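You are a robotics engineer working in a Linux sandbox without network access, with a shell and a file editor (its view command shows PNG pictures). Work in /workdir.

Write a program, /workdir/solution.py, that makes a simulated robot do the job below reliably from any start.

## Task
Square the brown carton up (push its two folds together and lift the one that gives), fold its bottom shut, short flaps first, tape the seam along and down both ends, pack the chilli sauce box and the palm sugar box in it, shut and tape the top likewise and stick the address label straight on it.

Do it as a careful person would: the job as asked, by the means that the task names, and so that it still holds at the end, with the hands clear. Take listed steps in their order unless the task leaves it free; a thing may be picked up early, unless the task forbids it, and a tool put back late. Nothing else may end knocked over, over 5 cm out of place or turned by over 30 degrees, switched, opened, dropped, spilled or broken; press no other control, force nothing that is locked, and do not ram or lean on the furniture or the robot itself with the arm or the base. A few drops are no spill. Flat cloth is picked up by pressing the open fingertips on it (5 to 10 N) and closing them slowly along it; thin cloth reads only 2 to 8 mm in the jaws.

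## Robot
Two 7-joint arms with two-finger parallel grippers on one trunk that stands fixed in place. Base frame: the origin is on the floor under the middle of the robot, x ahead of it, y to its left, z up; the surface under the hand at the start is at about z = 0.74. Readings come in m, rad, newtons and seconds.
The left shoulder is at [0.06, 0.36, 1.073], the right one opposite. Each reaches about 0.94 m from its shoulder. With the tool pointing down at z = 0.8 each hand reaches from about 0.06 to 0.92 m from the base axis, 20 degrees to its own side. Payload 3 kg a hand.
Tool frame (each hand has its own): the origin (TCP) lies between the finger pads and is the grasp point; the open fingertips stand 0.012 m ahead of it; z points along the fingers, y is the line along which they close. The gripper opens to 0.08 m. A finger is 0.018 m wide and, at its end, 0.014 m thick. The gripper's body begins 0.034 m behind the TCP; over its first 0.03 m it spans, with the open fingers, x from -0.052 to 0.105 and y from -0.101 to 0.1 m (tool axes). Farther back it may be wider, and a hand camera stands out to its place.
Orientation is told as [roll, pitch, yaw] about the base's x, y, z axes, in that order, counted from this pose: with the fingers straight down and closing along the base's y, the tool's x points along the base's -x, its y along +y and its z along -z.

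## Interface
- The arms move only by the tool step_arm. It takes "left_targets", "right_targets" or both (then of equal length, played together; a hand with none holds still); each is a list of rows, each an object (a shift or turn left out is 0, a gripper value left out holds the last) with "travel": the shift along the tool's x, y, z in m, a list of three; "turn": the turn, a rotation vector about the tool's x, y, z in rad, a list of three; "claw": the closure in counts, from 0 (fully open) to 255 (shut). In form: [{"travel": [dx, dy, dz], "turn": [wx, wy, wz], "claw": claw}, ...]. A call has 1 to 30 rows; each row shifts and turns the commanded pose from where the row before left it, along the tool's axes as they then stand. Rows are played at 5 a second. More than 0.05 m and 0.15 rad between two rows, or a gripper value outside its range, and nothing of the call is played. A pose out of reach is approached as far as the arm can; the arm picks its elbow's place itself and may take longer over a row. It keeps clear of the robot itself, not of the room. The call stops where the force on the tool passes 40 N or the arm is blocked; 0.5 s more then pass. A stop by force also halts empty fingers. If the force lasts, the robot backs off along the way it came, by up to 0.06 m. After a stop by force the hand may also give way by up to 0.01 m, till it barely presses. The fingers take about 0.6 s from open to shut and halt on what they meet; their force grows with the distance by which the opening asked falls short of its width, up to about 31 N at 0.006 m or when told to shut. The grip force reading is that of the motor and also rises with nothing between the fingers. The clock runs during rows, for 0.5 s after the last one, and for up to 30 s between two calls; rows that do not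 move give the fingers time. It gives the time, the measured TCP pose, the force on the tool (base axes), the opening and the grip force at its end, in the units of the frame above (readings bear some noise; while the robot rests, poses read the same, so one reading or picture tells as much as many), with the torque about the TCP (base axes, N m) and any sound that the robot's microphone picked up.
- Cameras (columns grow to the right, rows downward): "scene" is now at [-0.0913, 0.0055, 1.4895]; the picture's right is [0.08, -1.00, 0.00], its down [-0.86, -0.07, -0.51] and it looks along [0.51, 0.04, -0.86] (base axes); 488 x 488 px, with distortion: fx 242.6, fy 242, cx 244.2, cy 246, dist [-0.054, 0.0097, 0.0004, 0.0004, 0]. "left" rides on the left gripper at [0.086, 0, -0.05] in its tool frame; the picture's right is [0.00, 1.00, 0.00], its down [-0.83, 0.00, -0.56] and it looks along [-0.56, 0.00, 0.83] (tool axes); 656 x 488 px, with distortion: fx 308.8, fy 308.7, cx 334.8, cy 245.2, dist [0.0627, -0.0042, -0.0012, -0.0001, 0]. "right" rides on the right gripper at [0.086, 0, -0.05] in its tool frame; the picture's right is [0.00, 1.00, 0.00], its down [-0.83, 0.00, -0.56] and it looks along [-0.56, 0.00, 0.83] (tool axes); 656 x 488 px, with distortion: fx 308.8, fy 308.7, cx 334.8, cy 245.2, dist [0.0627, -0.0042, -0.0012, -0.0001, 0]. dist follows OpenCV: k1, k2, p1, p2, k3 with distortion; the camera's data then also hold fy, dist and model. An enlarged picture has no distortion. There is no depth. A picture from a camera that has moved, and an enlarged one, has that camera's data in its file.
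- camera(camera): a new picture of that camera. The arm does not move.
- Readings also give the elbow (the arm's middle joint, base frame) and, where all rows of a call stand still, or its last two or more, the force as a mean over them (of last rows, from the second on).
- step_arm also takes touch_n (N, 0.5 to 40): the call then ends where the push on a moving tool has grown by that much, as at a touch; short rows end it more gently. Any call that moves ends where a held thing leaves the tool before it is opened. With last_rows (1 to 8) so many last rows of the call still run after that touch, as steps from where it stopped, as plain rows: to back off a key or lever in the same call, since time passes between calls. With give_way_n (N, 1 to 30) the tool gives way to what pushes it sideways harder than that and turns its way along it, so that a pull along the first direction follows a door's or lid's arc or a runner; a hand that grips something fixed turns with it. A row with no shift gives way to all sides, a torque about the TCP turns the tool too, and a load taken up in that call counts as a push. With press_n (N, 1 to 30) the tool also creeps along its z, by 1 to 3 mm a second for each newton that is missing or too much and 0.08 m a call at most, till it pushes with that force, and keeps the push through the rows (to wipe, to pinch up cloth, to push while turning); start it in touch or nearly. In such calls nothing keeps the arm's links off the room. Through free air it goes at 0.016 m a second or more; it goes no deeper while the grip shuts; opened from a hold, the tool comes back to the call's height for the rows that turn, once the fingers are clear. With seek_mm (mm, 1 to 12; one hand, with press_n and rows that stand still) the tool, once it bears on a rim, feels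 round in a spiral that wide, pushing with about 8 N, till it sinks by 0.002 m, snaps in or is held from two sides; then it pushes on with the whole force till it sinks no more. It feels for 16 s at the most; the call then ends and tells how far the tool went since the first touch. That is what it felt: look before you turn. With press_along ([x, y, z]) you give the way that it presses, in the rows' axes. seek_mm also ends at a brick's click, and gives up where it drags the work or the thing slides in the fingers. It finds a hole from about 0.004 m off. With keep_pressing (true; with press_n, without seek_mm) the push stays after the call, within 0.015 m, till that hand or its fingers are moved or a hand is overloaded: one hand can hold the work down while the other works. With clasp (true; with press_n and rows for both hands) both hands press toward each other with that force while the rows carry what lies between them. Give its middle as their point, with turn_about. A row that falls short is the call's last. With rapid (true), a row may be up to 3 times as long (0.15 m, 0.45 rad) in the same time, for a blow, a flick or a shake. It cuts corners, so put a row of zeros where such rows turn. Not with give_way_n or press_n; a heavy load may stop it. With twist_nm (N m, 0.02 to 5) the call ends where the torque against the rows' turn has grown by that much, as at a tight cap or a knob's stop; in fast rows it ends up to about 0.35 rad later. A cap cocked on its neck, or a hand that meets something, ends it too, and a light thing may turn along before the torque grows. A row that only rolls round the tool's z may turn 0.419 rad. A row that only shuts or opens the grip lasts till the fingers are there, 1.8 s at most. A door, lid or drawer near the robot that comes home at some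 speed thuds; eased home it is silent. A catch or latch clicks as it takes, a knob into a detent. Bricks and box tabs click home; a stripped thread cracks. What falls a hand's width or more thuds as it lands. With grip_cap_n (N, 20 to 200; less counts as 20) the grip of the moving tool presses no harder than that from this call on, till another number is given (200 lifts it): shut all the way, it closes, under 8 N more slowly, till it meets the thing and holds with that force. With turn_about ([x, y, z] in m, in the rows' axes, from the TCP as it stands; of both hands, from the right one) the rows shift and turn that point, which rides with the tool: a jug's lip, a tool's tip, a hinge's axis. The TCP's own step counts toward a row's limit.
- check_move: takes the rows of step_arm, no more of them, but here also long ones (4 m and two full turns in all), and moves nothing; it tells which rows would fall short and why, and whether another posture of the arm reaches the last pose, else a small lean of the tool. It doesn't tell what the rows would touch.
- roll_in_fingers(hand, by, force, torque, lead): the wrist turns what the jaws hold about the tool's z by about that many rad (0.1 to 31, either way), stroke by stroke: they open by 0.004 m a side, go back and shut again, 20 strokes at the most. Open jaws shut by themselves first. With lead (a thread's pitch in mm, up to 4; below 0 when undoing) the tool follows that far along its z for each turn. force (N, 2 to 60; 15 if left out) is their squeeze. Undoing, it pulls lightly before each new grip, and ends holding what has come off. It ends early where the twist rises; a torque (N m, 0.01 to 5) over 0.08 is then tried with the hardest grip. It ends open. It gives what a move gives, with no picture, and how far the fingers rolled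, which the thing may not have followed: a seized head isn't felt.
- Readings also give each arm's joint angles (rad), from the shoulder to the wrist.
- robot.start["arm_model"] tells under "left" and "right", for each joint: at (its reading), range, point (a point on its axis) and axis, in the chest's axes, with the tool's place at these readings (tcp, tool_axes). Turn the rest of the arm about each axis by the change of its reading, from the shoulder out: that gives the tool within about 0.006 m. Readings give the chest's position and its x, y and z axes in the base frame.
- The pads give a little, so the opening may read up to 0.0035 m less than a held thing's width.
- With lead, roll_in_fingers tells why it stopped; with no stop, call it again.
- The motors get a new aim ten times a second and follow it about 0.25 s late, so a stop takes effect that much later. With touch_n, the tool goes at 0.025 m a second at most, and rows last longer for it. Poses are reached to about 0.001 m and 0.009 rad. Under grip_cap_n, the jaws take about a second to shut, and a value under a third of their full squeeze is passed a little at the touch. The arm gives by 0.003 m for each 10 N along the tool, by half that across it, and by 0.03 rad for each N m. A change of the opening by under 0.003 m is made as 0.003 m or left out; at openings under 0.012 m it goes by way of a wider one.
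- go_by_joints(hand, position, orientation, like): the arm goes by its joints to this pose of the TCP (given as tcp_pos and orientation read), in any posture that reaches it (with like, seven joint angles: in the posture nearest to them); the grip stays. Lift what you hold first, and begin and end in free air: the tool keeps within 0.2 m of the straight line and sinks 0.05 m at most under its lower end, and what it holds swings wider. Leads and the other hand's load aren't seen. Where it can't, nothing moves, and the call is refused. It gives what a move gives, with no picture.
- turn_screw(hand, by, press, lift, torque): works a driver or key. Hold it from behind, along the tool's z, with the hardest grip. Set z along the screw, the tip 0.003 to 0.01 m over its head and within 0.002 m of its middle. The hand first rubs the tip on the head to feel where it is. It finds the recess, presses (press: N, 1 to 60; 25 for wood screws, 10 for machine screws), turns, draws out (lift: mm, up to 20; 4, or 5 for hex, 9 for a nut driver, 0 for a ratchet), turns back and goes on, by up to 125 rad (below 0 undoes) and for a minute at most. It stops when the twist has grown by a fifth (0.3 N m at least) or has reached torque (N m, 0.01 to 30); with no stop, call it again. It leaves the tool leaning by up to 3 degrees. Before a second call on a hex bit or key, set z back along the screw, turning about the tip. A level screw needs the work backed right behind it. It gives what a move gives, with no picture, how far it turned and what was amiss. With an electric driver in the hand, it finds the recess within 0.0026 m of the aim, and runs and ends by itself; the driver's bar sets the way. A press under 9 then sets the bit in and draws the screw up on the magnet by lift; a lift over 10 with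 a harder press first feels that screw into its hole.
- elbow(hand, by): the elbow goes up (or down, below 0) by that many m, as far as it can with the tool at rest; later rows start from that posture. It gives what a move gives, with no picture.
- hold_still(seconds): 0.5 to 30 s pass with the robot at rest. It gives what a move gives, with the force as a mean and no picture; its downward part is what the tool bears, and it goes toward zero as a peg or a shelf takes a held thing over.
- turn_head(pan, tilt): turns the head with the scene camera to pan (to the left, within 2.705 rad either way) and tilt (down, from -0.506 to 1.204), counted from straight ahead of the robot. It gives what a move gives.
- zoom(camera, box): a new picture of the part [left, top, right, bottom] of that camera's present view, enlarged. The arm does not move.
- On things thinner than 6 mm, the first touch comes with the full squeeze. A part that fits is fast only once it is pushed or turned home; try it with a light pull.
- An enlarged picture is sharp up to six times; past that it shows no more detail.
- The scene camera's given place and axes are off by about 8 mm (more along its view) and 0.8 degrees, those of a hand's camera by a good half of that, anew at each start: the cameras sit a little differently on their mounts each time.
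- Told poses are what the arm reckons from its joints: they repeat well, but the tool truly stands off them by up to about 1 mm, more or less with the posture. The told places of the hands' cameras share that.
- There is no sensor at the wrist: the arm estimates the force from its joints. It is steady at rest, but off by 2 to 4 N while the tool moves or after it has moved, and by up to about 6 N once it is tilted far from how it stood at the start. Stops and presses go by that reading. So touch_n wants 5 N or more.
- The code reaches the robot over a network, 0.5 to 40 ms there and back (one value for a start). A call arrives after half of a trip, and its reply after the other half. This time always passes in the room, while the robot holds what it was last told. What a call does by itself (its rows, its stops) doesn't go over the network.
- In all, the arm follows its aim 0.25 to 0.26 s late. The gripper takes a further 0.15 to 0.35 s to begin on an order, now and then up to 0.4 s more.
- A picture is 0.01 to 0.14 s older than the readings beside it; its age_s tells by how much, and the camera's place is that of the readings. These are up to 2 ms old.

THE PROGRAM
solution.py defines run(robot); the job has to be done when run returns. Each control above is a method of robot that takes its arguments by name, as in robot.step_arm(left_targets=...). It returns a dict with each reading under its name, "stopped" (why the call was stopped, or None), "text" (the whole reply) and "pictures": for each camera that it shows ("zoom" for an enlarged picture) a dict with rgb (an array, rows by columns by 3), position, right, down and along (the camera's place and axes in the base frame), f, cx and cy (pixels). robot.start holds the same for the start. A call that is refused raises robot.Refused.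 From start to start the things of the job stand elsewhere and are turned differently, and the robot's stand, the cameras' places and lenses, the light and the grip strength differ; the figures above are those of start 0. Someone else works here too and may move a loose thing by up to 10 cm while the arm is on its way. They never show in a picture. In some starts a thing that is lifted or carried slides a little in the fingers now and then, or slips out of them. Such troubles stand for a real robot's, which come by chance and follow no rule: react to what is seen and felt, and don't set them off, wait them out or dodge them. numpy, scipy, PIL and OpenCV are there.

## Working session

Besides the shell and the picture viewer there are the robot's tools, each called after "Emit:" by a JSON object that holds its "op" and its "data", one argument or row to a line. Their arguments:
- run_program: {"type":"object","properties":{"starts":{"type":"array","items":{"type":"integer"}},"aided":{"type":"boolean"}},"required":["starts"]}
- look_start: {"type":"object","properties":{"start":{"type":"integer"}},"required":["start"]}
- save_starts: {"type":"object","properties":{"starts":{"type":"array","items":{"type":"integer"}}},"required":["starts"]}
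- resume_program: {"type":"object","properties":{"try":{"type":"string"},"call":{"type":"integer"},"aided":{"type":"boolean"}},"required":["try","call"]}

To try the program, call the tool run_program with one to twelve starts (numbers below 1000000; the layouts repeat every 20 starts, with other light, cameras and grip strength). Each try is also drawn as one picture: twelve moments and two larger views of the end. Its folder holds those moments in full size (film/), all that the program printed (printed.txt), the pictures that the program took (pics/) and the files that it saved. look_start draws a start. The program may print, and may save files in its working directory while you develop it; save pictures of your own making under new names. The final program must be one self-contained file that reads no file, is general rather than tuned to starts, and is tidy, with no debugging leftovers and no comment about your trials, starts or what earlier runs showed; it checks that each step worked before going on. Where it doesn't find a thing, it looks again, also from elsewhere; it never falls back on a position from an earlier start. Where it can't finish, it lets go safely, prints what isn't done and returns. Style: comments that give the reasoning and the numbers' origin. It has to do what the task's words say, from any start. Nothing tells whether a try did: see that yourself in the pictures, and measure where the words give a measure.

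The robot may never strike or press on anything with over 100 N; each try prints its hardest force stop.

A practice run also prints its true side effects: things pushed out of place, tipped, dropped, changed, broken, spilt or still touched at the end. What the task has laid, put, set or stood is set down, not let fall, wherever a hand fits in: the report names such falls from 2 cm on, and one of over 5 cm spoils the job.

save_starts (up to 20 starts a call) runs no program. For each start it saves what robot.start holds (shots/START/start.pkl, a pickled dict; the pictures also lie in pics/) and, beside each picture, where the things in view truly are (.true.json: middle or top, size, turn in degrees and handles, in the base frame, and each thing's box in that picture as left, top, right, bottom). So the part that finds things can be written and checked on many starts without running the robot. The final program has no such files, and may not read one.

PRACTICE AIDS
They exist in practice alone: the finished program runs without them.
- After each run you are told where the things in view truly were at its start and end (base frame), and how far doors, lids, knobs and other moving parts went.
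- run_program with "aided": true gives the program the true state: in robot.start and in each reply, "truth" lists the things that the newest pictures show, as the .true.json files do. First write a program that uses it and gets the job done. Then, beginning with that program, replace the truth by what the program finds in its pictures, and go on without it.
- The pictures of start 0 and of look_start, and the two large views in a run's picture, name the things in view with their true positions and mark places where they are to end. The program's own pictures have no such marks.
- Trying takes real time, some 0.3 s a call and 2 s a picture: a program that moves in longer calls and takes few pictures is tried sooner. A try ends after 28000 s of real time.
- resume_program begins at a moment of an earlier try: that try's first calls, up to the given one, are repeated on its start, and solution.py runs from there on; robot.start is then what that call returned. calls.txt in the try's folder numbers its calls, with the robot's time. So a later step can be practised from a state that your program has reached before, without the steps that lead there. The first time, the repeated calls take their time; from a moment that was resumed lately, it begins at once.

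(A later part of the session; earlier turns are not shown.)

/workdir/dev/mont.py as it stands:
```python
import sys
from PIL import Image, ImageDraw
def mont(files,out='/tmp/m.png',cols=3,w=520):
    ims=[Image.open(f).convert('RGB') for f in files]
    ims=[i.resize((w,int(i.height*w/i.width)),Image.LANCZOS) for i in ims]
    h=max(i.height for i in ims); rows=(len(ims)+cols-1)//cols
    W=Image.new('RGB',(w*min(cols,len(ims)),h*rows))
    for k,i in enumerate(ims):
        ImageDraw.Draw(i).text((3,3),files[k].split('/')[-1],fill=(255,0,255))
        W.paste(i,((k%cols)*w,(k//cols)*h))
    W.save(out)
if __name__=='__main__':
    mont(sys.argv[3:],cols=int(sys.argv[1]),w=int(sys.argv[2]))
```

Emit:
{"op": "run_program", "data": {
  "starts": [800,801,802,804,805,807,808,810,811,813,815,816],
  "aided": false
}}

```text
start 800: the program ran to its end; ended at 952 s after 510 calls; force stops 0; side effects: none; picture: runs/122_start800/film.png
truly, at the start (base frame, m): brown carton middle [0.43, -0.037, 0.742], turned -68.0 degrees; chilli sauce box middle [0.462, 0.191, 0.775], turned 8.0 degrees; brown carton inside top [0.388, -0.054, 0.828], turned -68.0 degrees; palm sugar box middle [0.472, 0.337, 0.765], turned -175.0 degrees; address label middle [0.646, 0.199, 0.815], turned -116.0 degrees; label feeder middle [0.67, 0.188, 0.777], turned -116.0 degrees; leaflet middle [0.78, -0.174, 0.873], turned -93.0 degrees; brown carton back top flap middle [0.581, -0.16, 0.752], turned to 0.0 degrees (shut 90.0, open 0.0); brown carton back wall middle [0.494, -0.195, 0.752], turned to 178.0 degrees (shut 90.0, open 0.0); brown carton left top flap middle [0.5, 0.029, 0.749], turned to 0.0 degrees (shut 90.0, open 0.0); brown carton back bottom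 flap middle [0.407, -0.23, 0.752], turned to 0.0 degrees (shut 90.0, open 0.0); brown carton front top flap middle [0.517, -0.002, 0.742], turned to 0.0 degrees (shut 90.0, open 0.0); brown carton left wall middle [0.417, -0.005, 0.749], turned to 2.0 degrees (shut 90.0, open 0.0)
truly, at the end (base frame, m): brown carton middle [0.55, -0.057, 0.792], turned -76.0 degrees; address label middle [0.51, -0.074, 0.845], turned -167.0 degrees; red tape gun middle [0.592, -0.509, 0.769], turned 15.0 degrees; brown carton left top flap middle [0.449, -0.002, 0.839], turned to 89.7 degrees (shut 90.0, open 0.0); brown carton left wall middle [0.437, 0.039, 0.792], turned to 88.7 degrees (shut 90.0, open 0.0); label feeder middle [0.67, 0.188, 0.777], turned -116.0 degrees
truly, parts that move: brown carton back top flap turns from 90 (shut) to 0 (open) degrees: 0 at the start, -89 to 90.1 on the way, 89.9 at the end; brown carton back wall turns from 90 (shut) to 0 (open) degrees: 178 at the start, 45 to 178 on the way, 91.3 at the end; brown carton left top flap turns from 90 (shut) to 0 (open) degrees: 0 at the start, 0 to 89.9 on the way, 89.7 at the end; brown carton back bottom flap turns from 90 (shut) to 0 (open) degrees: 0 at the start, -86.6 to 90 on the way, 90 at the end; brown carton front top flap turns from 90 (shut) to 0 (open) degrees: 0 at the start, -90 to 90 on the way, 90 at the end; brown carton left wall turns from 90 (shut) to 0 (open) degrees: 2 at the start, 2 to 135 on the way, 88.7 at the end; brown carton left bottom flap turns from 90 (shut) to 0 (open) degrees: 0 at the start, 0 to 89.7 on the way, 89.7 at the end; brown carton front bottom flap turns from 90 (shut) to 0 (open) degrees: 0 at the start, -2.6 to 90 on the way, 90 at the end
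The carton is packed, taped and labelled.

start 801: the program ran to its end; ended at 953 s after 513 calls; force stops 1, the hardest at 40 N; side effects: none; picture: runs/122_start801/film.png
truly, at the start (base frame, m): brown carton middle [0.568, -0.043, 0.742], turned -82.0 degrees; chilli sauce box middle [0.486, 0.154, 0.775], turned 1.0 degrees; brown carton inside top [0.524, -0.049, 0.828], turned -82.0 degrees; palm sugar box middle [0.529, 0.325, 0.765], turned 56.0 degrees; address label middle [0.673, 0.227, 0.815], turned -98.0 degrees; brown carton back wall middle [0.592, -0.211, 0.752], turned to 178.0 degrees (shut 90.0, open 0.0); brown carton left wall middle [0.564, -0.008, 0.749], turned to 2.0 degrees (shut 90.0, open 0.0); brown carton back bottom flap middle [0.499, -0.224, 0.752], turned to 0.0 degrees (shut 90.0, open 0.0); brown carton back top flap middle [0.685, -0.198, 0.752], turned to 0.0 degrees (shut 90.0, open 0.0); brown carton front bottom flap middle [0.476, -0.056, 0.742], turned to 0.0 degrees (shut 90.0, open 0.0); brown carton left bottom flap middle [0.474, -0.02, 0.749], turned to 0.0 degrees (shut 90.0, open 0.0); brown carton front top flap middle [0.661, -0.029, 0.742], turned to 0.0 degrees (shut 90.0, open 0.0); label feeder middle [0.699, 0.223, 0.777], turned -98.0 degrees; brown carton left top flap middle [0.653, 0.005, 0.749], turned to 0.0 degrees (shut 90.0, open 0.0); leaflet middle [0.899, -0.094, 0.873], turned -103.0 degrees
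truly, at the end (base frame, m): brown carton middle [0.585, -0.058, 0.792], turned -77.0 degrees; address label middle [0.546, -0.077, 0.845], turned -167.0 degrees; brown carton left top flap middle [0.484, -0.004, 0.839], turned to 89.7 degrees (shut 90.0, open 0.0); brown carton left wall middle [0.473, 0.038, 0.792], turned to 88.4 degrees (shut 90.0, open 0.0); label feeder middle [0.699, 0.223, 0.777], turned -98.0 degrees
truly, parts that move: brown carton back wall turns from 90 (shut) to 0 (open) degrees: 178 at the start, 45 to 178 on the way, 91.6 at the end; brown carton left wall turns from 90 (shut) to 0 (open) degrees: 2 at the start, 2 to 135 on the way, 88.4 at the end; brown carton back bottom flap turns from 90 (shut) to 0 (open) degrees: 0 at the start, -86.3 to 90 on the way, 90 at the end; brown carton back top flap turns from 90 (shut) to 0 (open) degrees: 0 at the start, -87.1 to 90.1 on the way, 89.9 at the end; brown carton front bottom flap turns from 90 (shut) to 0 (open) degrees: 0 at the start, -2.8 to 90 on the way, 90 at the end; brown carton left bottom flap turns from 90 (shut) to 0 (open) degrees: 0 at the start, 0 to 89.7 on the way, 89.7 at the end; brown carton front top flap turns from 90 (shut) to 0 (open) degrees: 0 at the start, -89.3 to 90.1 on the way, 90 at the end; brown carton left top flap turns from 90 (shut) to 0 (open) degrees: 0 at the start, 0 to 90.6 on the way, 89.7 at the end
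The carton is packed, taped and labelled.

start 802: the program ran to its end; ended at 976 s after 525 calls; force stops 0; side effects: none; picture: runs/122_start802/film.png
truly, at the start (base frame, m): brown carton middle [0.577, -0.103, 0.742], turned -88.0 degrees; chilli sauce box middle [0.614, 0.185, 0.775], turned -94.0 degrees; brown carton inside top [0.533, -0.105, 0.828], turned -88.0 degrees; palm sugar box middle [0.521, 0.249, 0.765], turned -85.0 degrees; address label middle [0.79, 0.13, 0.815], turned -110.0 degrees; brown carton back wall middle [0.583, -0.273, 0.752], turned to 178.0 degrees (shut 90.0, open 0.0); brown carton back bottom flap middle [0.49, -0.276, 0.752], turned to 0.0 degrees (shut 90.0, open 0.0); brown carton left wall middle [0.576, -0.068, 0.749], turned to 2.0 degrees (shut 90.0, open 0.0); brown carton back top flap middle [0.677, -0.27, 0.752], turned to 0.0 degrees (shut 90.0, open 0.0); brown carton front bottom flap middle [0.484, -0.106, 0.742], turned to 0.0 degrees (shut 90.0, open 0.0); brown carton left bottom flap middle [0.486, -0.071, 0.749], turned to 0.0 degrees (shut 90.0, open 0.0); brown carton front top flap middle [0.671, -0.1, 0.742], turned to 0.0 degrees (shut 90.0, open 0.0); brown carton left top flap middle [0.666, -0.065, 0.749], turned to 0.0 degrees (shut 90.0, open 0.0); label feeder middle [0.815, 0.122, 0.777], turned -110.0 degrees; red tape gun middle [0.678, -0.517, 0.769], turned 12.0 degrees
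truly, at the end (base frame, m): brown carton middle [0.679, -0.057, 0.792], turned -76.0 degrees; address label middle [0.64, -0.075, 0.845], turned -166.0 degrees
truly, parts that move: brown carton back wall turns from 90 (shut) to 0 (open) degrees: 178 at the start, 45 to 178 on the way, 90.6 at the end; brown carton back bottom flap turns from 90 (shut) to 0 (open) degrees: 0 at the start, -86.2 to 90 on the way, 90 at the end; brown carton left wall turns from 90 (shut) to 0 (open) degrees: 2 at the start, 2 to 135 on the way, 89.4 at the end; brown carton back top flap turns from 90 (shut) to 0 (open) degrees: 0 at the start, -89.6 to 90.2 on the way, 89.9 at the end; brown carton front bottom flap turns from 90 (shut) to 0 (open) degrees: 0 at the start, -1.9 to 90 on the way, 90 at the end; brown carton left bottom flap turns from 90 (shut) to 0 (open) degrees: 0 at the start, 0 to 90 on the way, 89.7 at the end; brown carton front top flap turns from 90 (shut) to 0 (open) degrees: 0 at the start, -89.2 to 90.1 on the way, 90 at the end; brown carton left top flap turns from 90 (shut) to 0 (open) degrees: 0 at the start, 0 to 89.9 on the way, 89.7 at the end
The carton is packed, taped and labelled.

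start 804: the program ran to its end; ended at 821 s after 472 calls; force stops 0; side effects: kit tape gun on the floor; picture: runs/122_start804/film.png
truly, at the start (base frame, m): brown carton middle [0.605, -0.145, 0.742], turned -90.0 degrees; chilli sauce box middle [0.504, 0.037, 0.775], turned -7.0 degrees; brown carton inside top [0.56, -0.145, 0.828], turned -90.0 degrees; palm sugar box middle [0.49, 0.192, 0.765], turned -154.0 degrees; address label middle [0.725, 0.105, 0.815], turned -90.0 degrees; brown carton back wall middle [0.605, -0.315, 0.752], turned to 178.0 degrees (shut 90.0, open 0.0); brown carton back top flap middle [0.699, -0.315, 0.752], turned to 0.0 degrees (shut 90.0, open 0.0); brown carton front top flap middle [0.699, -0.145, 0.742], turned to 0.0 degrees (shut 90.0, open 0.0); brown carton back bottom flap middle [0.511, -0.315, 0.752], turned to 0.0 degrees (shut 90.0, open 0.0); brown carton left wall middle [0.605, -0.11, 0.749], turned to 2.0 degrees (shut 90.0, open 0.0); brown carton left top flap middle [0.695, -0.11, 0.749], turned to 0.0 degrees (shut 90.0, open 0.0); brown carton front bottom flap middle [0.511, -0.145, 0.742], turned to 0.0 degrees (shut 90.0, open 0.0); brown carton left bottom flap middle [0.515, -0.11, 0.749], turned to 0.0 degrees (shut 90.0, open 0.0); label feeder middle [0.751, 0.105, 0.777], turned -90.0 degrees; leaflet middle [0.964, -0.23, 0.873], turned -90.0 degrees; red tape gun middle [0.624, -0.571, 0.769], turned 10.0 degrees
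truly, at the end (base frame, m): brown carton middle [0.477, -0.102, 0.792], turned 105.0 degrees; chilli sauce box middle [0.616, -0.084, 0.782], turned -74.0 degrees; brown carton inside top [0.561, -0.08, 0.748], turned 105.0 degrees; palm sugar box middle [0.53, -0.106, 0.772], turned 106.0 degrees; address label middle [0.725, 0.105, 0.815], turned -90.0 degrees; brown carton right wall middle [0.529, 0.039, 0.792], turned to 89.0 degrees (shut 90.0, open 0.0); brown carton right top flap middle [0.54, -0.002, 0.841], turned to 88.1 degrees (shut 90.0, open 0.0)
truly, parts that move: brown carton back wall turns from 90 (shut) to 0 (open) degrees: 178 at the start, 45 to 178 on the way, 91 at the end; brown carton back top flap turns from 90 (shut) to 0 (open) degrees: 0 at the start, -89.4 to 89.9 on the way, 51.5 at the end; brown carton front top flap turns from 90 (shut) to 0 (open) degrees: 0 at the start, -89.2 to 90 on the way, 51.9 at the end; brown carton back bottom flap turns from 90 (shut) to 0 (open) degrees: 0 at the start, -88.2 to 90.3 on the way, 90 at the end; brown carton left wall turns from 90 (shut) to 0 (open) degrees: 2 at the start, 2 to 135 on the way, 89 at the end; brown carton left top flap turns from 90 (shut) to 0 (open) degrees: 0 at the start, 0 to 89.7 on the way, 88.1 at the end; brown carton front bottom flap turns from 90 (shut) to 0 (open) degrees: 0 at the start, -2 to 90.1 on the way, 90 at the end; brown carton left bottom flap turns from 90 (shut) to 0 (open) degrees: 0 at the start, 0 to 90 on the way, 89.7 at the end
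Stopped, since the tape gun is not to be seen.  Not done: tape its top; stick the label on.

start 805: the program ran to its end; ended at 1106 s after 596 calls; force stops 0; side effects: none; picture: runs/122_start805/film.png
truly, at the start (base frame, m): brown carton middle [0.582, -0.121, 0.742], turned -86.0 degrees; chilli sauce box middle [0.558, 0.119, 0.775], turned 170.0 degrees; brown carton inside top [0.538, -0.125, 0.828], turned -86.0 degrees; palm sugar box middle [0.578, 0.225, 0.765], turned 10.0 degrees; address label middle [0.725, 0.155, 0.815], turned -90.0 degrees; label feeder middle [0.751, 0.155, 0.777], turned -90.0 degrees; brown carton back bottom flap middle [0.502, -0.298, 0.752], turned to 0.0 degrees (shut 90.0, open 0.0); brown carton back wall middle [0.596, -0.29, 0.752], turned to 178.0 degrees (shut 90.0, open 0.0); brown carton front bottom flap middle [0.489, -0.128, 0.742], turned to 0.0 degrees (shut 90.0, open 0.0); brown carton left bottom flap middle [0.49, -0.093, 0.749], turned to 0.0 degrees (shut 90.0, open 0.0); brown carton left wall middle [0.58, -0.086, 0.749], turned to 2.0 degrees (shut 90.0, open 0.0); brown carton back top flap middle [0.689, -0.283, 0.752], turned to 0.0 degrees (shut 90.0, open 0.0); brown carton front top flap middle [0.676, -0.114, 0.742], turned to 0.0 degrees (shut 90.0, open 0.0); brown carton left top flap middle [0.669, -0.079, 0.749], turned to 0.0 degrees (shut 90.0, open 0.0)
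truly, at the end (base frame, m): brown carton middle [0.638, -0.057, 0.792], turned -76.0 degrees; address label middle [0.597, -0.068, 0.845], turned -166.0 degrees; red tape gun middle [0.628, -0.522, 0.769], turned 9.0 degrees; brown carton left wall middle [0.525, 0.039, 0.792], turned to 88.8 degrees (shut 90.0, open 0.0); brown carton left top flap middle [0.536, -0.002, 0.839], turned to 89.7 degrees (shut 90.0, open 0.0)
truly, parts that move: brown carton back bottom flap turns from 90 (shut) to 0 (open) degrees: 0 at the start, -89.3 to 90 on the way, 90 at the end; brown carton back wall turns from 90 (shut) to 0 (open) degrees: 178 at the start, 45 to 178 on the way, 91.2 at the end; brown carton front bottom flap turns from 90 (shut) to 0 (open) degrees: 0 at the start, -2 to 90 on the way, 90 at the end; brown carton left bottom flap turns from 90 (shut) to 0 (open) degrees: 0 at the start, 0 to 89.7 on the way, 89.7 at the end; brown carton left wall turns from 90 (shut) to 0 (open) degrees: 2 at the start, 2 to 135 on the way, 88.8 at the end; brown carton back top flap turns from 90 (shut) to 0 (open) degrees: 0 at the start, -87.6 to 90.1 on the way, 89.6 at the end; brown carton front top flap turns from 90 (shut) to 0 (open) degrees: 0 at the start, -88.8 to 90.1 on the way, 89.7 at the end; brown carton left top flap turns from 90 (shut) to 0 (open) degrees: 0 at the start, 0 to 89.8 on the way, 89.7 at the end
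The carton is packed, taped and labelled.

start 807: the program ran to its end; ended at 1015 s after 545 calls; force stops 0; side effects: none; picture: runs/122_start807/film.png
truly, at the start (base frame, m): brown carton middle [0.541, -0.046, 0.742], turned -89.0 degrees; chilli sauce box middle [0.477, 0.157, 0.775], turned -4.0 degrees; brown carton inside top [0.496, -0.046, 0.828], turned -89.0 degrees; palm sugar box middle [0.494, 0.284, 0.765], turned 49.0 degrees; address label middle [0.669, 0.27, 0.815], turned -125.0 degrees; brown carton back top flap middle [0.637, -0.214, 0.752], turned to 0.0 degrees (shut 90.0, open 0.0); brown carton back wall middle [0.543, -0.216, 0.752], turned to 178.0 degrees (shut 90.0, open 0.0); brown carton back bottom flap middle [0.449, -0.217, 0.752], turned to 0.0 degrees (shut 90.0, open 0.0); brown carton front top flap middle [0.634, -0.044, 0.742], turned to 0.0 degrees (shut 90.0, open 0.0); brown carton left top flap middle [0.63, -0.009, 0.749], turned to 0.0 degrees (shut 90.0, open 0.0); brown carton left wall middle [0.54, -0.011, 0.749], turned to 2.0 degrees (shut 90.0, open 0.0); label feeder middle [0.691, 0.255, 0.777], turned -125.0 degrees; brown carton front bottom flap middle [0.447, -0.047, 0.742], turned to 0.0 degrees (shut 90.0, open 0.0); brown carton left bottom flap middle [0.45, -0.012, 0.749], turned to 0.0 degrees (shut 90.0, open 0.0); red tape gun middle [0.648, -0.433, 0.769], turned 4.0 degrees; leaflet middle [0.917, -0.047, 0.873], turned -90.0 degrees
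truly, at the end (base frame, m): brown carton middle [0.589, -0.019, 0.792], turned -78.0 degrees; address label middle [0.551, -0.034, 0.845], turned -168.0 degrees; brown carton left top flap middle [0.49, 0.039, 0.839], turned to 89.7 degrees (shut 90.0, open 0.0); brown carton left wall middle [0.48, 0.081, 0.792], turned to 88.2 degrees (shut 90.0, open 0.0); label feeder middle [0.691, 0.255, 0.777], turned -125.0 degrees; red tape gun middle [0.651, -0.436, 0.769], turned 3.0 degrees
truly, parts that move: brown carton back top flap turns from 90 (shut) to 0 (open) degrees: 0 at the start, -89.2 to 90.2 on the way, 89.9 at the end; brown carton back wall turns from 90 (shut) to 0 (open) degrees: 178 at the start, 45 to 178 on the way, 91.8 at the end; brown carton back bottom flap turns from 90 (shut) to 0 (open) degrees: 0 at the start, -87.8 to 90.1 on the way, 90 at the end; brown carton front top flap turns from 90 (shut) to 0 (open) degrees: 0 at the start, -88.7 to 90.2 on the way, 90 at the end; brown carton left top flap turns from 90 (shut) to 0 (open) degrees: 0 at the start, 0 to 90 on the way, 89.7 at the end; brown carton left wall turns from 90 (shut) to 0 (open) degrees: 2 at the start, 2 to 135 on the way, 88.2 at the end; brown carton front bottom flap turns from 90 (shut) to 0 (open) degrees: 0 at the start, -2.7 to 90.1 on the way, 90 at the end; brown carton left bottom flap turns from 90 (shut) to 0 (open) degrees: 0 at the start, 0 to 90.1 on the way, 89.7 at the end
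The carton is packed, taped and labelled.

start 808: the program ran to its end; ended at 942 s after 531 calls; force stops 0; side effects: none; picture: runs/122_start808/film.png
truly, at the start (base frame, m): brown carton middle [0.575, -0.077, 0.742], turned -80.0 degrees; chilli sauce box middle [0.495, 0.137, 0.775], turned 1.0 degrees; brown carton inside top [0.532, -0.085, 0.828], turned -80.0 degrees; palm sugar box middle [0.519, 0.315, 0.765], turned 105.0 degrees; address label middle [0.658, 0.231, 0.815], turned -90.0 degrees; label feeder middle [0.684, 0.231, 0.777], turned -90.0 degrees; brown carton back bottom flap middle [0.514, -0.261, 0.752], turned to 0.0 degrees (shut 90.0, open 0.0); brown carton back wall middle [0.606, -0.244, 0.752], turned to 178.0 degrees (shut 90.0, open 0.0); brown carton front bottom flap middle [0.483, -0.094, 0.742], turned to 0.0 degrees (shut 90.0, open 0.0); brown carton left bottom flap middle [0.481, -0.059, 0.749], turned to 0.0 degrees (shut 90.0, open 0.0); brown carton left wall middle [0.569, -0.043, 0.749], turned to 2.0 degrees (shut 90.0, open 0.0); brown carton back top flap middle [0.698, -0.227, 0.752], turned to 0.0 degrees (shut 90.0, open 0.0); brown carton front top flap middle [0.668, -0.06, 0.742], turned to 0.0 degrees (shut 90.0, open 0.0); brown carton left top flap middle [0.658, -0.026, 0.749], turned to 0.0 degrees (shut 90.0, open 0.0); red tape gun middle [0.622, -0.462, 0.769], turned 30.0 degrees; jar lid middle [0.615, 0.62, 0.755], turned -90.0 degrees
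truly, at the end (base frame, m): brown carton middle [0.589, -0.015, 0.792], turned -75.0 degrees; address label middle [0.551, -0.033, 0.845], turned -165.0 degrees; brown carton left top flap middle [0.485, 0.038, 0.839], turned to 89.7 degrees (shut 90.0, open 0.0); brown carton left wall middle [0.474, 0.08, 0.792], turned to 89.8 degrees (shut 90.0, open 0.0); red tape gun middle [0.626, -0.461, 0.769], turned 29.0 degrees; label feeder middle [0.684, 0.231, 0.777], turned -90.0 degrees
truly, parts that move: brown carton back bottom flap turns from 90 (shut) to 0 (open) degrees: 0 at the start, -86.2 to 90 on the way, 90 at the end; brown carton back wall turns from 90 (shut) to 0 (open) degrees: 178 at the start, 45 to 178 on the way, 90.2 at the end; brown carton front bottom flap turns from 90 (shut) to 0 (open) degrees: 0 at the start, -3 to 90 on the way, 90 at the end; brown carton left bottom flap turns from 90 (shut) to 0 (open) degrees: 0 at the start, 0 to 89.7 on the way, 89.7 at the end; brown carton left wall turns from 90 (shut) to 0 (open) degrees: 2 at the start, 2 to 135 on the way, 89.8 at the end; brown carton back top flap turns from 90 (shut) to 0 (open) degrees: 0 at the start, -88.4 to 90.3 on the way, 90 at the end; brown carton front top flap turns from 90 (shut) to 0 (open) degrees: 0 at the start, -88.3 to 90.3 on the way, 90 at the end; brown carton left top flap turns from 90 (shut) to 0 (open) degrees: 0 at the start, 0 to 90 on the way, 89.7 at the end
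The carton is packed, taped and labelled.

start 810: the program ran to its end; ended at 993 s after 536 calls; force stops 0; side effects: none; picture: runs/122_start810/film.png
truly, at the start (base frame, m): brown carton middle [0.605, -0.245, 0.742], turned -90.0 degrees; chilli sauce box middle [0.55, -0.04, 0.775], turned 2.0 degrees; brown carton inside top [0.56, -0.245, 0.828], turned -90.0 degrees; palm sugar box middle [0.616, 0.131, 0.765], turned -1.0 degrees; address label middle [0.725, 0.005, 0.815], turned -90.0 degrees; brown carton front bottom flap middle [0.511, -0.245, 0.742], turned to 0.0 degrees (shut 90.0, open 0.0); brown carton back bottom flap middle [0.511, -0.415, 0.752], turned to 0.0 degrees (shut 90.0, open 0.0); brown carton left bottom flap middle [0.515, -0.21, 0.749], turned to 0.0 degrees (shut 90.0, open 0.0); brown carton back wall middle [0.605, -0.415, 0.752], turned to 178.0 degrees (shut 90.0, open 0.0); brown carton left wall middle [0.605, -0.21, 0.749], turned to 2.0 degrees (shut 90.0, open 0.0); label feeder middle [0.751, 0.005, 0.777], turned -90.0 degrees; brown carton front top flap middle [0.699, -0.245, 0.742], turned to 0.0 degrees (shut 90.0, open 0.0); brown carton back top flap middle [0.699, -0.415, 0.752], turned to 0.0 degrees (shut 90.0, open 0.0); brown carton left top flap middle [0.695, -0.21, 0.749], turned to 0.0 degrees (shut 90.0, open 0.0)
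truly, at the end (base frame, m): brown carton middle [0.636, -0.176, 0.792], turned -76.0 degrees; address label middle [0.596, -0.193, 0.845], turned -166.0 degrees; brown carton right top flap middle [0.57, -0.275, 0.839], turned to 89.7 degrees (shut 90.0, open 0.0); brown carton right wall middle [0.581, -0.317, 0.792], turned to 88.8 degrees (shut 90.0, open 0.0); brown carton back top flap middle [0.51, -0.21, 0.843], turned to 89.8 degrees (shut 90.0, open 0.0); red tape gun middle [0.629, -0.67, 0.769], turned 9.0 degrees
truly, parts that move: brown carton front bottom flap turns from 90 (shut) to 0 (open) degrees: 0 at the start, -2.8 to 90 on the way, 90 at the end; brown carton back bottom flap turns from 90 (shut) to 0 (open) degrees: 0 at the start, -89 to 90 on the way, 90 at the end; brown carton left bottom flap turns from 90 (shut) to 0 (open) degrees: 0 at the start, 0 to 89.7 on the way, 89.7 at the end; brown carton back wall turns from 90 (shut) to 0 (open) degrees: 178 at the start, 45 to 178 on the way, 91.2 at the end; brown carton left wall turns from 90 (shut) to 0 (open) degrees: 2 at the start, 2 to 135 on the way, 88.8 at the end; brown carton front top flap turns from 90 (shut) to 0 (open) degrees: 0 at the start, -90 to 89.9 on the way, 89.9 at the end; brown carton back top flap turns from 90 (shut) to 0 (open) degrees: 0 at the start, -87.8 to 90 on the way, 89.8 at the end; brown carton left top flap turns from 90 (shut) to 0 (open) degrees: 0 at the start, 0 to 89.7 on the way, 89.7 at the end
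The carton is packed, taped and labelled.

start 811: the program ran to its end; ended at 991 s after 539 calls; force stops 0; side effects: none; picture: runs/122_start811/film.png
truly, at the start (base frame, m): brown carton middle [0.553, -0.16, 0.742], turned -76.0 degrees; chilli sauce box middle [0.554, 0.027, 0.775], turned -5.0 degrees; brown carton inside top [0.51, -0.171, 0.828], turned -76.0 degrees; palm sugar box middle [0.564, 0.216, 0.765], turned -96.0 degrees; address label middle [0.763, 0.015, 0.815], turned -74.0 degrees; brown carton back wall middle [0.594, -0.325, 0.752], turned to 178.0 degrees (shut 90.0, open 0.0); brown carton back top flap middle [0.685, -0.303, 0.752], turned to 0.0 degrees (shut 90.0, open 0.0); brown carton back bottom flap middle [0.503, -0.348, 0.752], turned to 0.0 degrees (shut 90.0, open 0.0); brown carton left wall middle [0.545, -0.126, 0.749], turned to 2.0 degrees (shut 90.0, open 0.0); brown carton front top flap middle [0.644, -0.138, 0.742], turned to 0.0 degrees (shut 90.0, open 0.0); brown carton left top flap middle [0.632, -0.105, 0.749], turned to 0.0 degrees (shut 90.0, open 0.0); brown carton front bottom flap middle [0.462, -0.183, 0.742], turned to 0.0 degrees (shut 90.0, open 0.0); brown carton left bottom flap middle [0.457, -0.148, 0.749], turned to 0.0 degrees (shut 90.0, open 0.0); label feeder middle [0.788, 0.022, 0.777], turned -74.0 degrees; leaflet middle [0.958, -0.31, 0.873], turned -75.0 degrees
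truly, at the end (base frame, m): brown carton middle [0.638, -0.217, 0.792], turned -76.0 degrees; address label middle [0.6, -0.234, 0.845], turned -166.0 degrees; brown carton right top flap middle [0.573, -0.315, 0.839], turned to 89.7 degrees (shut 90.0, open 0.0); brown carton back top flap middle [0.512, -0.251, 0.843], turned to 89.8 degrees (shut 90.0, open 0.0); brown carton right wall middle [0.584, -0.357, 0.792], turned to 89.4 degrees (shut 90.0, open 0.0); brown carton back wall middle [0.47, -0.261, 0.792], turned to 90.6 degrees (shut 90.0, open 0.0); brown carton front top flap middle [0.596, -0.228, 0.843], turned to 89.9 degrees (shut 90.0, open 0.0)
truly, parts that move: brown carton back wall turns from 90 (shut) to 0 (open) degrees: 178 at the start, 45 to 178 on the way, 90.6 at the end; brown carton back top flap turns from 90 (shut) to 0 (open) degrees: 0 at the start, -88 to 90.1 on the way, 89.8 at the end; brown carton back bottom flap turns from 90 (shut) to 0 (open) degrees: 0 at the start, -87.8 to 90.2 on the way, 90 at the end; brown carton left wall turns from 90 (shut) to 0 (open) degrees: 2 at the start, 2 to 135 on the way, 89.4 at the end; brown carton front top flap turns from 90 (shut) to 0 (open) degrees: 0 at the start, -88.8 to 90.1 on the way, 89.9 at the end; brown carton left top flap turns from 90 (shut) to 0 (open) degrees: 0 at the start, 0 to 89.8 on the way, 89.7 at the end; brown carton front bottom flap turns from 90 (shut) to 0 (open) degrees: 0 at the start, -1.8 to 90.2 on the way, 90 at the end; brown carton left bottom flap turns from 90 (shut) to 0 (open) degrees: 0 at the start, 0 to 89.9 on the way, 89.7 at the end
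The carton is packed, taped and labelled.

start 813: the program ran to its end; ended at 1068 s after 575 calls; force stops 0; side effects: none; picture: runs/122_start813/film.png
truly, at the start (base frame, m): brown carton middle [0.564, -0.193, 0.742], turned -99.0 degrees; chilli sauce box middle [0.487, -0.001, 0.775], turned 8.0 degrees; brown carton inside top [0.52, -0.186, 0.828], turned -99.0 degrees; palm sugar box middle [0.556, 0.197, 0.765], turned 94.0 degrees; address label middle [0.651, 0.131, 0.815], turned -77.0 degrees; label feeder middle [0.677, 0.137, 0.777], turned -77.0 degrees; brown carton back bottom flap middle [0.445, -0.347, 0.752], turned to 0.0 degrees (shut 90.0, open 0.0); brown carton back wall middle [0.538, -0.361, 0.752], turned to 178.0 degrees (shut 90.0, open 0.0); brown carton front bottom flap middle [0.471, -0.179, 0.742], turned to 0.0 degrees (shut 90.0, open 0.0); brown carton left bottom flap middle [0.48, -0.145, 0.749], turned to 0.0 degrees (shut 90.0, open 0.0); brown carton left wall middle [0.569, -0.158, 0.749], turned to 2.0 degrees (shut 90.0, open 0.0); brown carton back top flap middle [0.631, -0.375, 0.752], turned to 0.0 degrees (shut 90.0, open 0.0); brown carton front top flap middle [0.657, -0.207, 0.742], turned to 0.0 degrees (shut 90.0, open 0.0); brown carton left top flap middle [0.658, -0.172, 0.749], turned to 0.0 degrees (shut 90.0, open 0.0); jar lid middle [0.615, 0.52, 0.755], turned -90.0 degrees
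truly, at the end (base frame, m): brown carton middle [0.588, -0.075, 0.792], turned -75.0 degrees; address label middle [0.552, -0.089, 0.845], turned -165.0 degrees; red tape gun middle [0.596, -0.665, 0.769], turned 4.0 degrees; brown carton left wall middle [0.474, 0.021, 0.792], turned to 89.6 degrees (shut 90.0, open 0.0); brown carton left top flap middle [0.485, -0.021, 0.839], turned to 89.7 degrees (shut 90.0, open 0.0)
truly, parts that move: brown carton back bottom flap turns from 90 (shut) to 0 (open) degrees: 0 at the start, -88.2 to 90.3 on the way, 90 at the end; brown carton back wall turns from 90 (shut) to 0 (open) degrees: 178 at the start, 45 to 178 on the way, 90.4 at the end; brown carton front bottom flap turns from 90 (shut) to 0 (open) degrees: 0 at the start, -1.7 to 90.3 on the way, 90 at the end; brown carton left bottom flap turns from 90 (shut) to 0 (open) degrees: 0 at the start, 0 to 90 on the way, 89.7 at the end; brown carton left wall turns from 90 (shut) to 0 (open) degrees: 2 at the start, 2 to 135 on the way, 89.6 at the end; brown carton back top flap turns from 90 (shut) to 0 (open) degrees: 0 at the start, -86.3 to 90 on the way, 89.8 at the end; brown carton front top flap turns from 90 (shut) to 0 (open) degrees: 0 at the start, -88.7 to 90 on the way, 89.9 at the end; brown carton left top flap turns from 90 (shut) to 0 (open) degrees: 0 at the start, 0 to 89.7 on the way, 89.7 at the end
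The carton is packed, taped and labelled.

start 815: the program ran to its end; ended at 1005 s after 543 calls; force stops 0; side effects: none; picture: runs/122_start815/film.png
truly, at the start (base frame, m): brown carton middle [0.562, -0.206, 0.742], turned -79.0 degrees; chilli sauce box middle [0.552, 0.007, 0.775], turned 30.0 degrees; brown carton inside top [0.518, -0.215, 0.828], turned -79.0 degrees; palm sugar box middle [0.58, 0.244, 0.765], turned -138.0 degrees; address label middle [0.791, 0.052, 0.815], turned -90.0 degrees; brown carton left bottom flap middle [0.467, -0.189, 0.749], turned to 0.0 degrees (shut 90.0, open 0.0); brown carton front bottom flap middle [0.47, -0.224, 0.742], turned to 0.0 degrees (shut 90.0, open 0.0); brown carton left wall middle [0.555, -0.171, 0.749], turned to 2.0 degrees (shut 90.0, open 0.0); brown carton back bottom flap middle [0.504, -0.391, 0.752], turned to 0.0 degrees (shut 90.0, open 0.0); brown carton back wall middle [0.596, -0.372, 0.752], turned to 178.0 degrees (shut 90.0, open 0.0); brown carton left top flap middle [0.643, -0.154, 0.749], turned to 0.0 degrees (shut 90.0, open 0.0); brown carton front top flap middle [0.654, -0.187, 0.742], turned to 0.0 degrees (shut 90.0, open 0.0); brown carton back top flap middle [0.688, -0.354, 0.752], turned to 0.0 degrees (shut 90.0, open 0.0)
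truly, at the end (base frame, m): brown carton middle [0.637, -0.134, 0.792], turned -80.0 degrees; address label middle [0.598, -0.147, 0.845], turned -170.0 degrees; red tape gun middle [0.642, -0.573, 0.769], turned 12.0 degrees; brown carton right top flap middle [0.564, -0.23, 0.839], turned to 89.7 degrees (shut 90.0, open 0.0); brown carton right wall middle [0.572, -0.272, 0.792], turned to 87.7 degrees (shut 90.0, open 0.0)
truly, parts that move: brown carton left bottom flap turns from 90 (shut) to 0 (open) degrees: 0 at the start, 0 to 89.8 on the way, 89.7 at the end; brown carton front bottom flap turns from 90 (shut) to 0 (open) degrees: 0 at the start, -1.6 to 90 on the way, 90 at the end; brown carton left wall turns from 90 (shut) to 0 (open) degrees: 2 at the start, 2 to 135 on the way, 87.7 at the end; brown carton back bottom flap turns from 90 (shut) to 0 (open) degrees: 0 at the start, -87.3 to 90 on the way, 90 at the end; brown carton back wall turns from 90 (shut) to 0 (open) degrees: 178 at the start, 45 to 178 on the way, 92.3 at the end; brown carton left top flap turns from 90 (shut) to 0 (open) degrees: 0 at the start, 0 to 90.1 on the way, 89.7 at the end; brown carton front top flap turns from 90 (shut) to 0 (open) degrees: 0 at the start, -89.6 to 89.9 on the way, 89.9 at the end; brown carton back top flap turns from 90 (shut) to 0 (open) degrees: 0 at the start, -87.9 to 90 on the way, 89.8 at the end
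The carton is packed, taped and labelled.

start 816: the program ran to its end; ended at 972 s after 536 calls; force stops 0; side effects: none; picture: runs/122_start816/film.png
truly, at the start (base frame, m): chilli sauce box middle [0.466, 0.046, 0.775], turned 4.0 degrees; brown carton inside top [0.465, -0.213, 0.828], turned -76.0 degrees; palm sugar box middle [0.532, 0.141, 0.765], turned -6.0 degrees; address label middle [0.684, 0.076, 0.815], turned -123.0 degrees; brown carton back wall middle [0.548, -0.368, 0.752], turned to 178.0 degrees (shut 90.0, open 0.0); brown carton back bottom flap middle [0.457, -0.39, 0.752], turned to 0.0 degrees (shut 90.0, open 0.0); brown carton back top flap middle [0.639, -0.346, 0.752], turned to 0.0 degrees (shut 90.0, open 0.0); brown carton left wall middle [0.5, -0.169, 0.749], turned to 2.0 degrees (shut 90.0, open 0.0); label feeder middle [0.706, 0.062, 0.777], turned -123.0 degrees; brown carton front bottom flap middle [0.417, -0.225, 0.742], turned to 0.0 degrees (shut 90.0, open 0.0); brown carton left bottom flap middle [0.413, -0.19, 0.749], turned to 0.0 degrees (shut 90.0, open 0.0); brown carton front top flap middle [0.6, -0.181, 0.742], turned to 0.0 degrees (shut 90.0, open 0.0); brown carton left top flap middle [0.588, -0.148, 0.749], turned to 0.0 degrees (shut 90.0, open 0.0)
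truly, at the end (base frame, m): brown carton middle [0.586, -0.08, 0.792], turned -72.0 degrees; address label middle [0.551, -0.101, 0.845], turned -162.0 degrees; red tape gun middle [0.655, -0.635, 0.769], turned 27.0 degrees
truly, parts that move: brown carton back wall turns from 90 (shut) to 0 (open) degrees: 178 at the start, 45 to 178 on the way, 91.5 at the end; brown carton back bottom flap turns from 90 (shut) to 0 (open) degrees: 0 at the start, -85.2 to 90.3 on the way, 90 at the end; brown carton back top flap turns from 90 (shut) to 0 (open) degrees: 0 at the start, -87.1 to 90.3 on the way, 89.9 at the end; brown carton left wall turns from 90 (shut) to 0 (open) degrees: 2 at the start, 2 to 135 on the way, 88.5 at the end; brown carton front bottom flap turns from 90 (shut) to 0 (open) degrees: 0 at the start, -3.2 to 90.3 on the way, 90 at the end; brown carton left bottom flap turns from 90 (shut) to 0 (open) degrees: 0 at the start, 0 to 90 on the way, 89.7 at the end; brown carton front top flap turns from 90 (shut) to 0 (open) degrees: 0 at the start, -88.1 to 90.2 on the way, 90 at the end; brown carton left top flap turns from 90 (shut) to 0 (open) degrees: 0 at the start, 0 to 90 on the way, 89.7 at the end
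The carton is packed, taped and labelled.
```

```bash
cd /workdir; rm -f /tmp/m.png; python3 dev/mont.py 4 400 $(for r in runs/122_*; do ls $r/pics/*zoom.png | tail -2 | head -1; done); tail -32 runs/122_start804/calls.txt | tr '\n' ';'; ls runs/122_start804; ls runs/122_start804/pics | grep png | tail -22 | tr '\n' ' '
```

```text
441 792.1 s zoom;442 792.2 s camera;443 795.6 s zoom;444 795.7 s zoom;445 795.8 s zoom;446 795.9 s zoom;447 796.0 s zoom;448 796.1 s zoom;449 796.2 s zoom;450 796.3 s zoom;451 796.4 s zoom;452 796.5 s zoom;453 796.5 s zoom;454 796.6 s zoom;455 796.7 s zoom;456 796.8 s zoom;457 796.9 s zoom;458 797.0 s zoom;459 797.1 s zoom;460 797.2 s zoom;461 797.3 s zoom;462 797.4 s zoom;463 798.4 s step_arm;464 798.5 s camera;465 804.9 s step_arm;466 804.9 s camera;467 812.8 s step_arm;468 813.9 s go_by_joints;469 815.5 s step_arm;470 817.8 s step_arm;471 820.2 s go_by_joints;472 820.9 s step_arm;calls.txt
film
film.png
pics
printed.txt
solution.py
493_zoom.png 494_zoom.png 495_zoom.png 496_zoom.png 497_zoom.png 498_zoom.png 499_zoom.png 500_zoom.png 501_zoom.png 502_zoom.png 503_zoom.png 504_zoom.png 505_zoom.png 506_zoom.png 507_zoom.png 508_zoom.png 509_zoom.png 510_zoom.png 511_zoom.png 512_zoom.png 514_right.png 516_right.png 
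```

View /tmp/m.png

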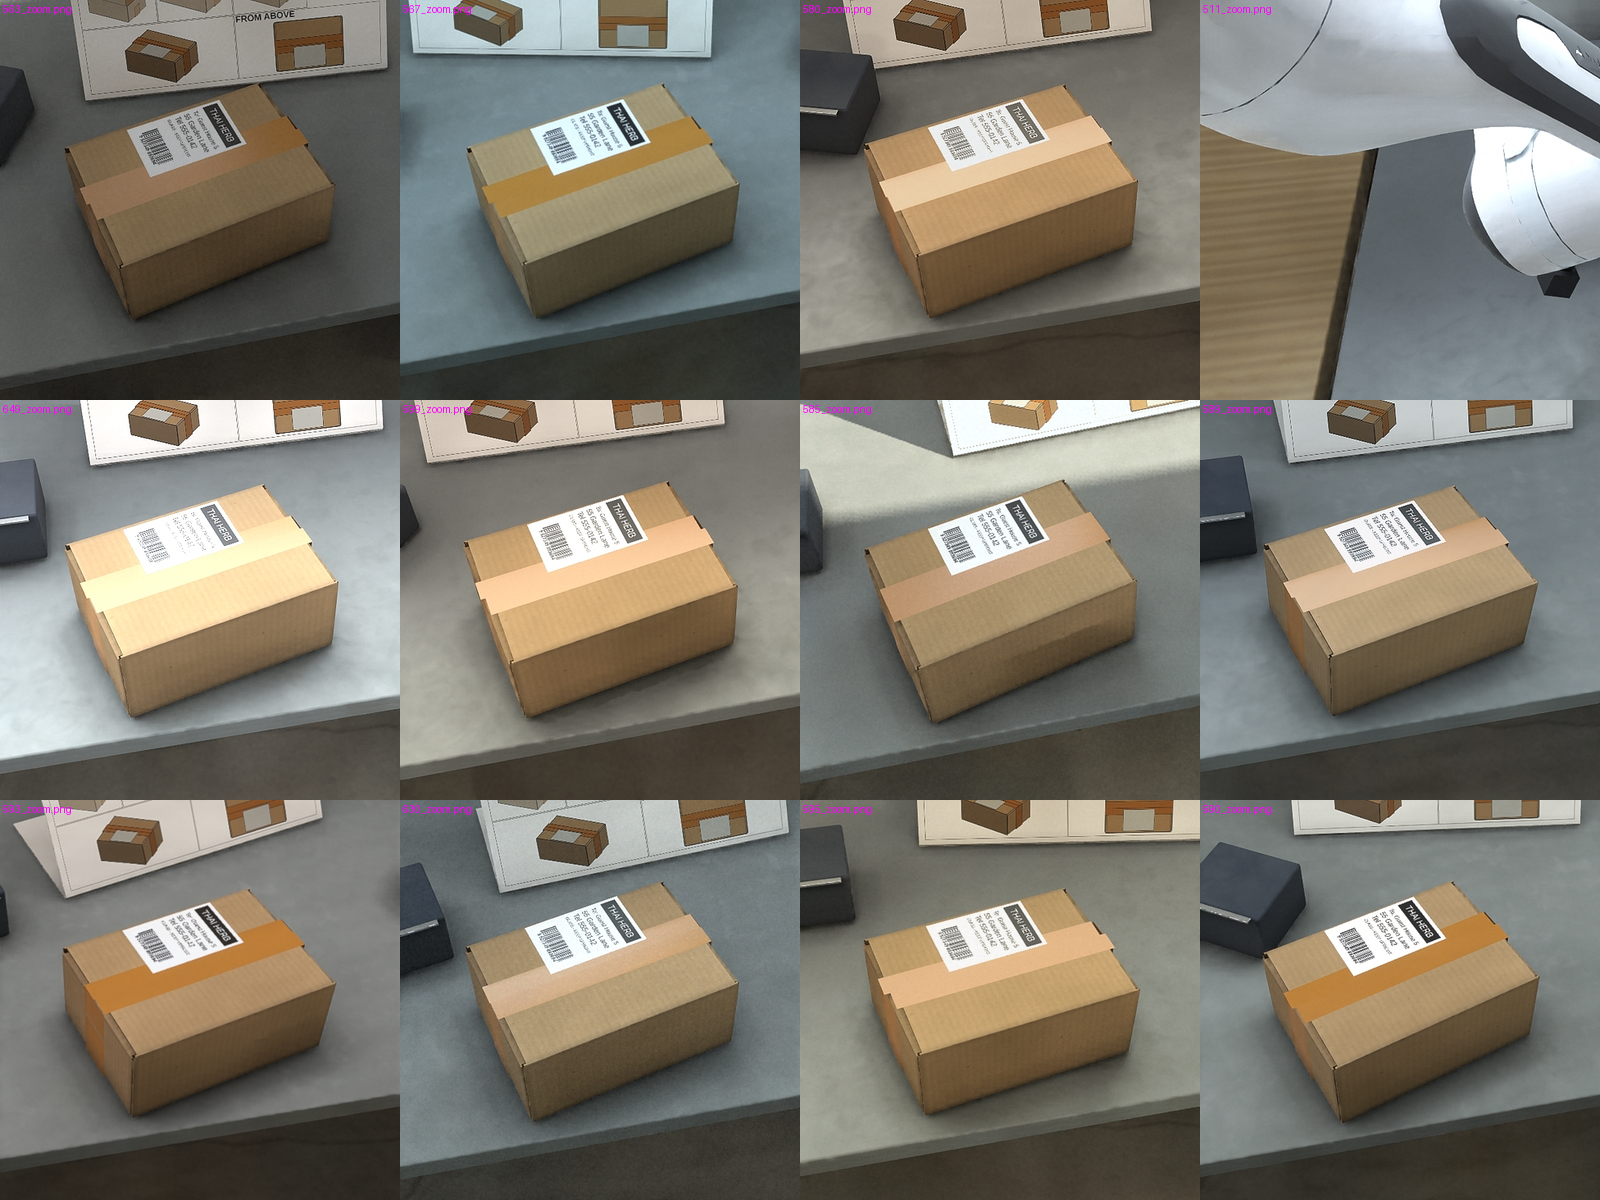

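```bash
cd /workdir && sed -n 418,442p runs/122_start804/calls.txt | tr '\n' ';'; ls runs/122_start804/film | tr '\n' ' '; ls runs/122_start804/pics | grep png | tail -32 | head -12 | tr '\n' ' '; rm -f /tmp/m.png; python3 dev/mont.py 3 500 $(ls runs/122_start804/pics/*.png | tail -29 | head -7) $(ls runs/122_start804/pics/*right.png | tail -2)
```

```text
418 735.7 s step_arm;419 737.2 s step_arm;420 744.5 s step_arm;421 746.0 s step_arm;422 746.7 s step_arm;423 749.2 s step_arm;424 753.8 s go_by_joints;425 753.8 s zoom;426 754.0 s camera;427 757.4 s zoom;428 761.3 s step_arm;429 761.3 s camera;430 768.3 s step_arm;431 770.7 s step_arm;432 772.4 s step_arm;433 778.5 s step_arm;434 779.7 s step_arm;435 783.4 s step_arm;436 784.7 s step_arm;437 786.9 s step_arm;438 787.6 s step_arm;439 789.5 s step_arm;440 792.0 s go_by_joints;441 792.1 s zoom;442 792.2 s camera;00_0s.png 01_27s.png 02_49s.png 03_94s.png 04_133s.png 05_213s.png 06_302s.png 07_417s.png 08_490s.png 09_605s.png 10_711s.png 11_821s.png 410_left.png 414_zoom.png 462_zoom.png 465_right.png 475_zoom.png 476_scene.png 477_zoom.png 479_right.png 491_zoom.png 492_scene.png 493_zoom.png 494_zoom.png 
```

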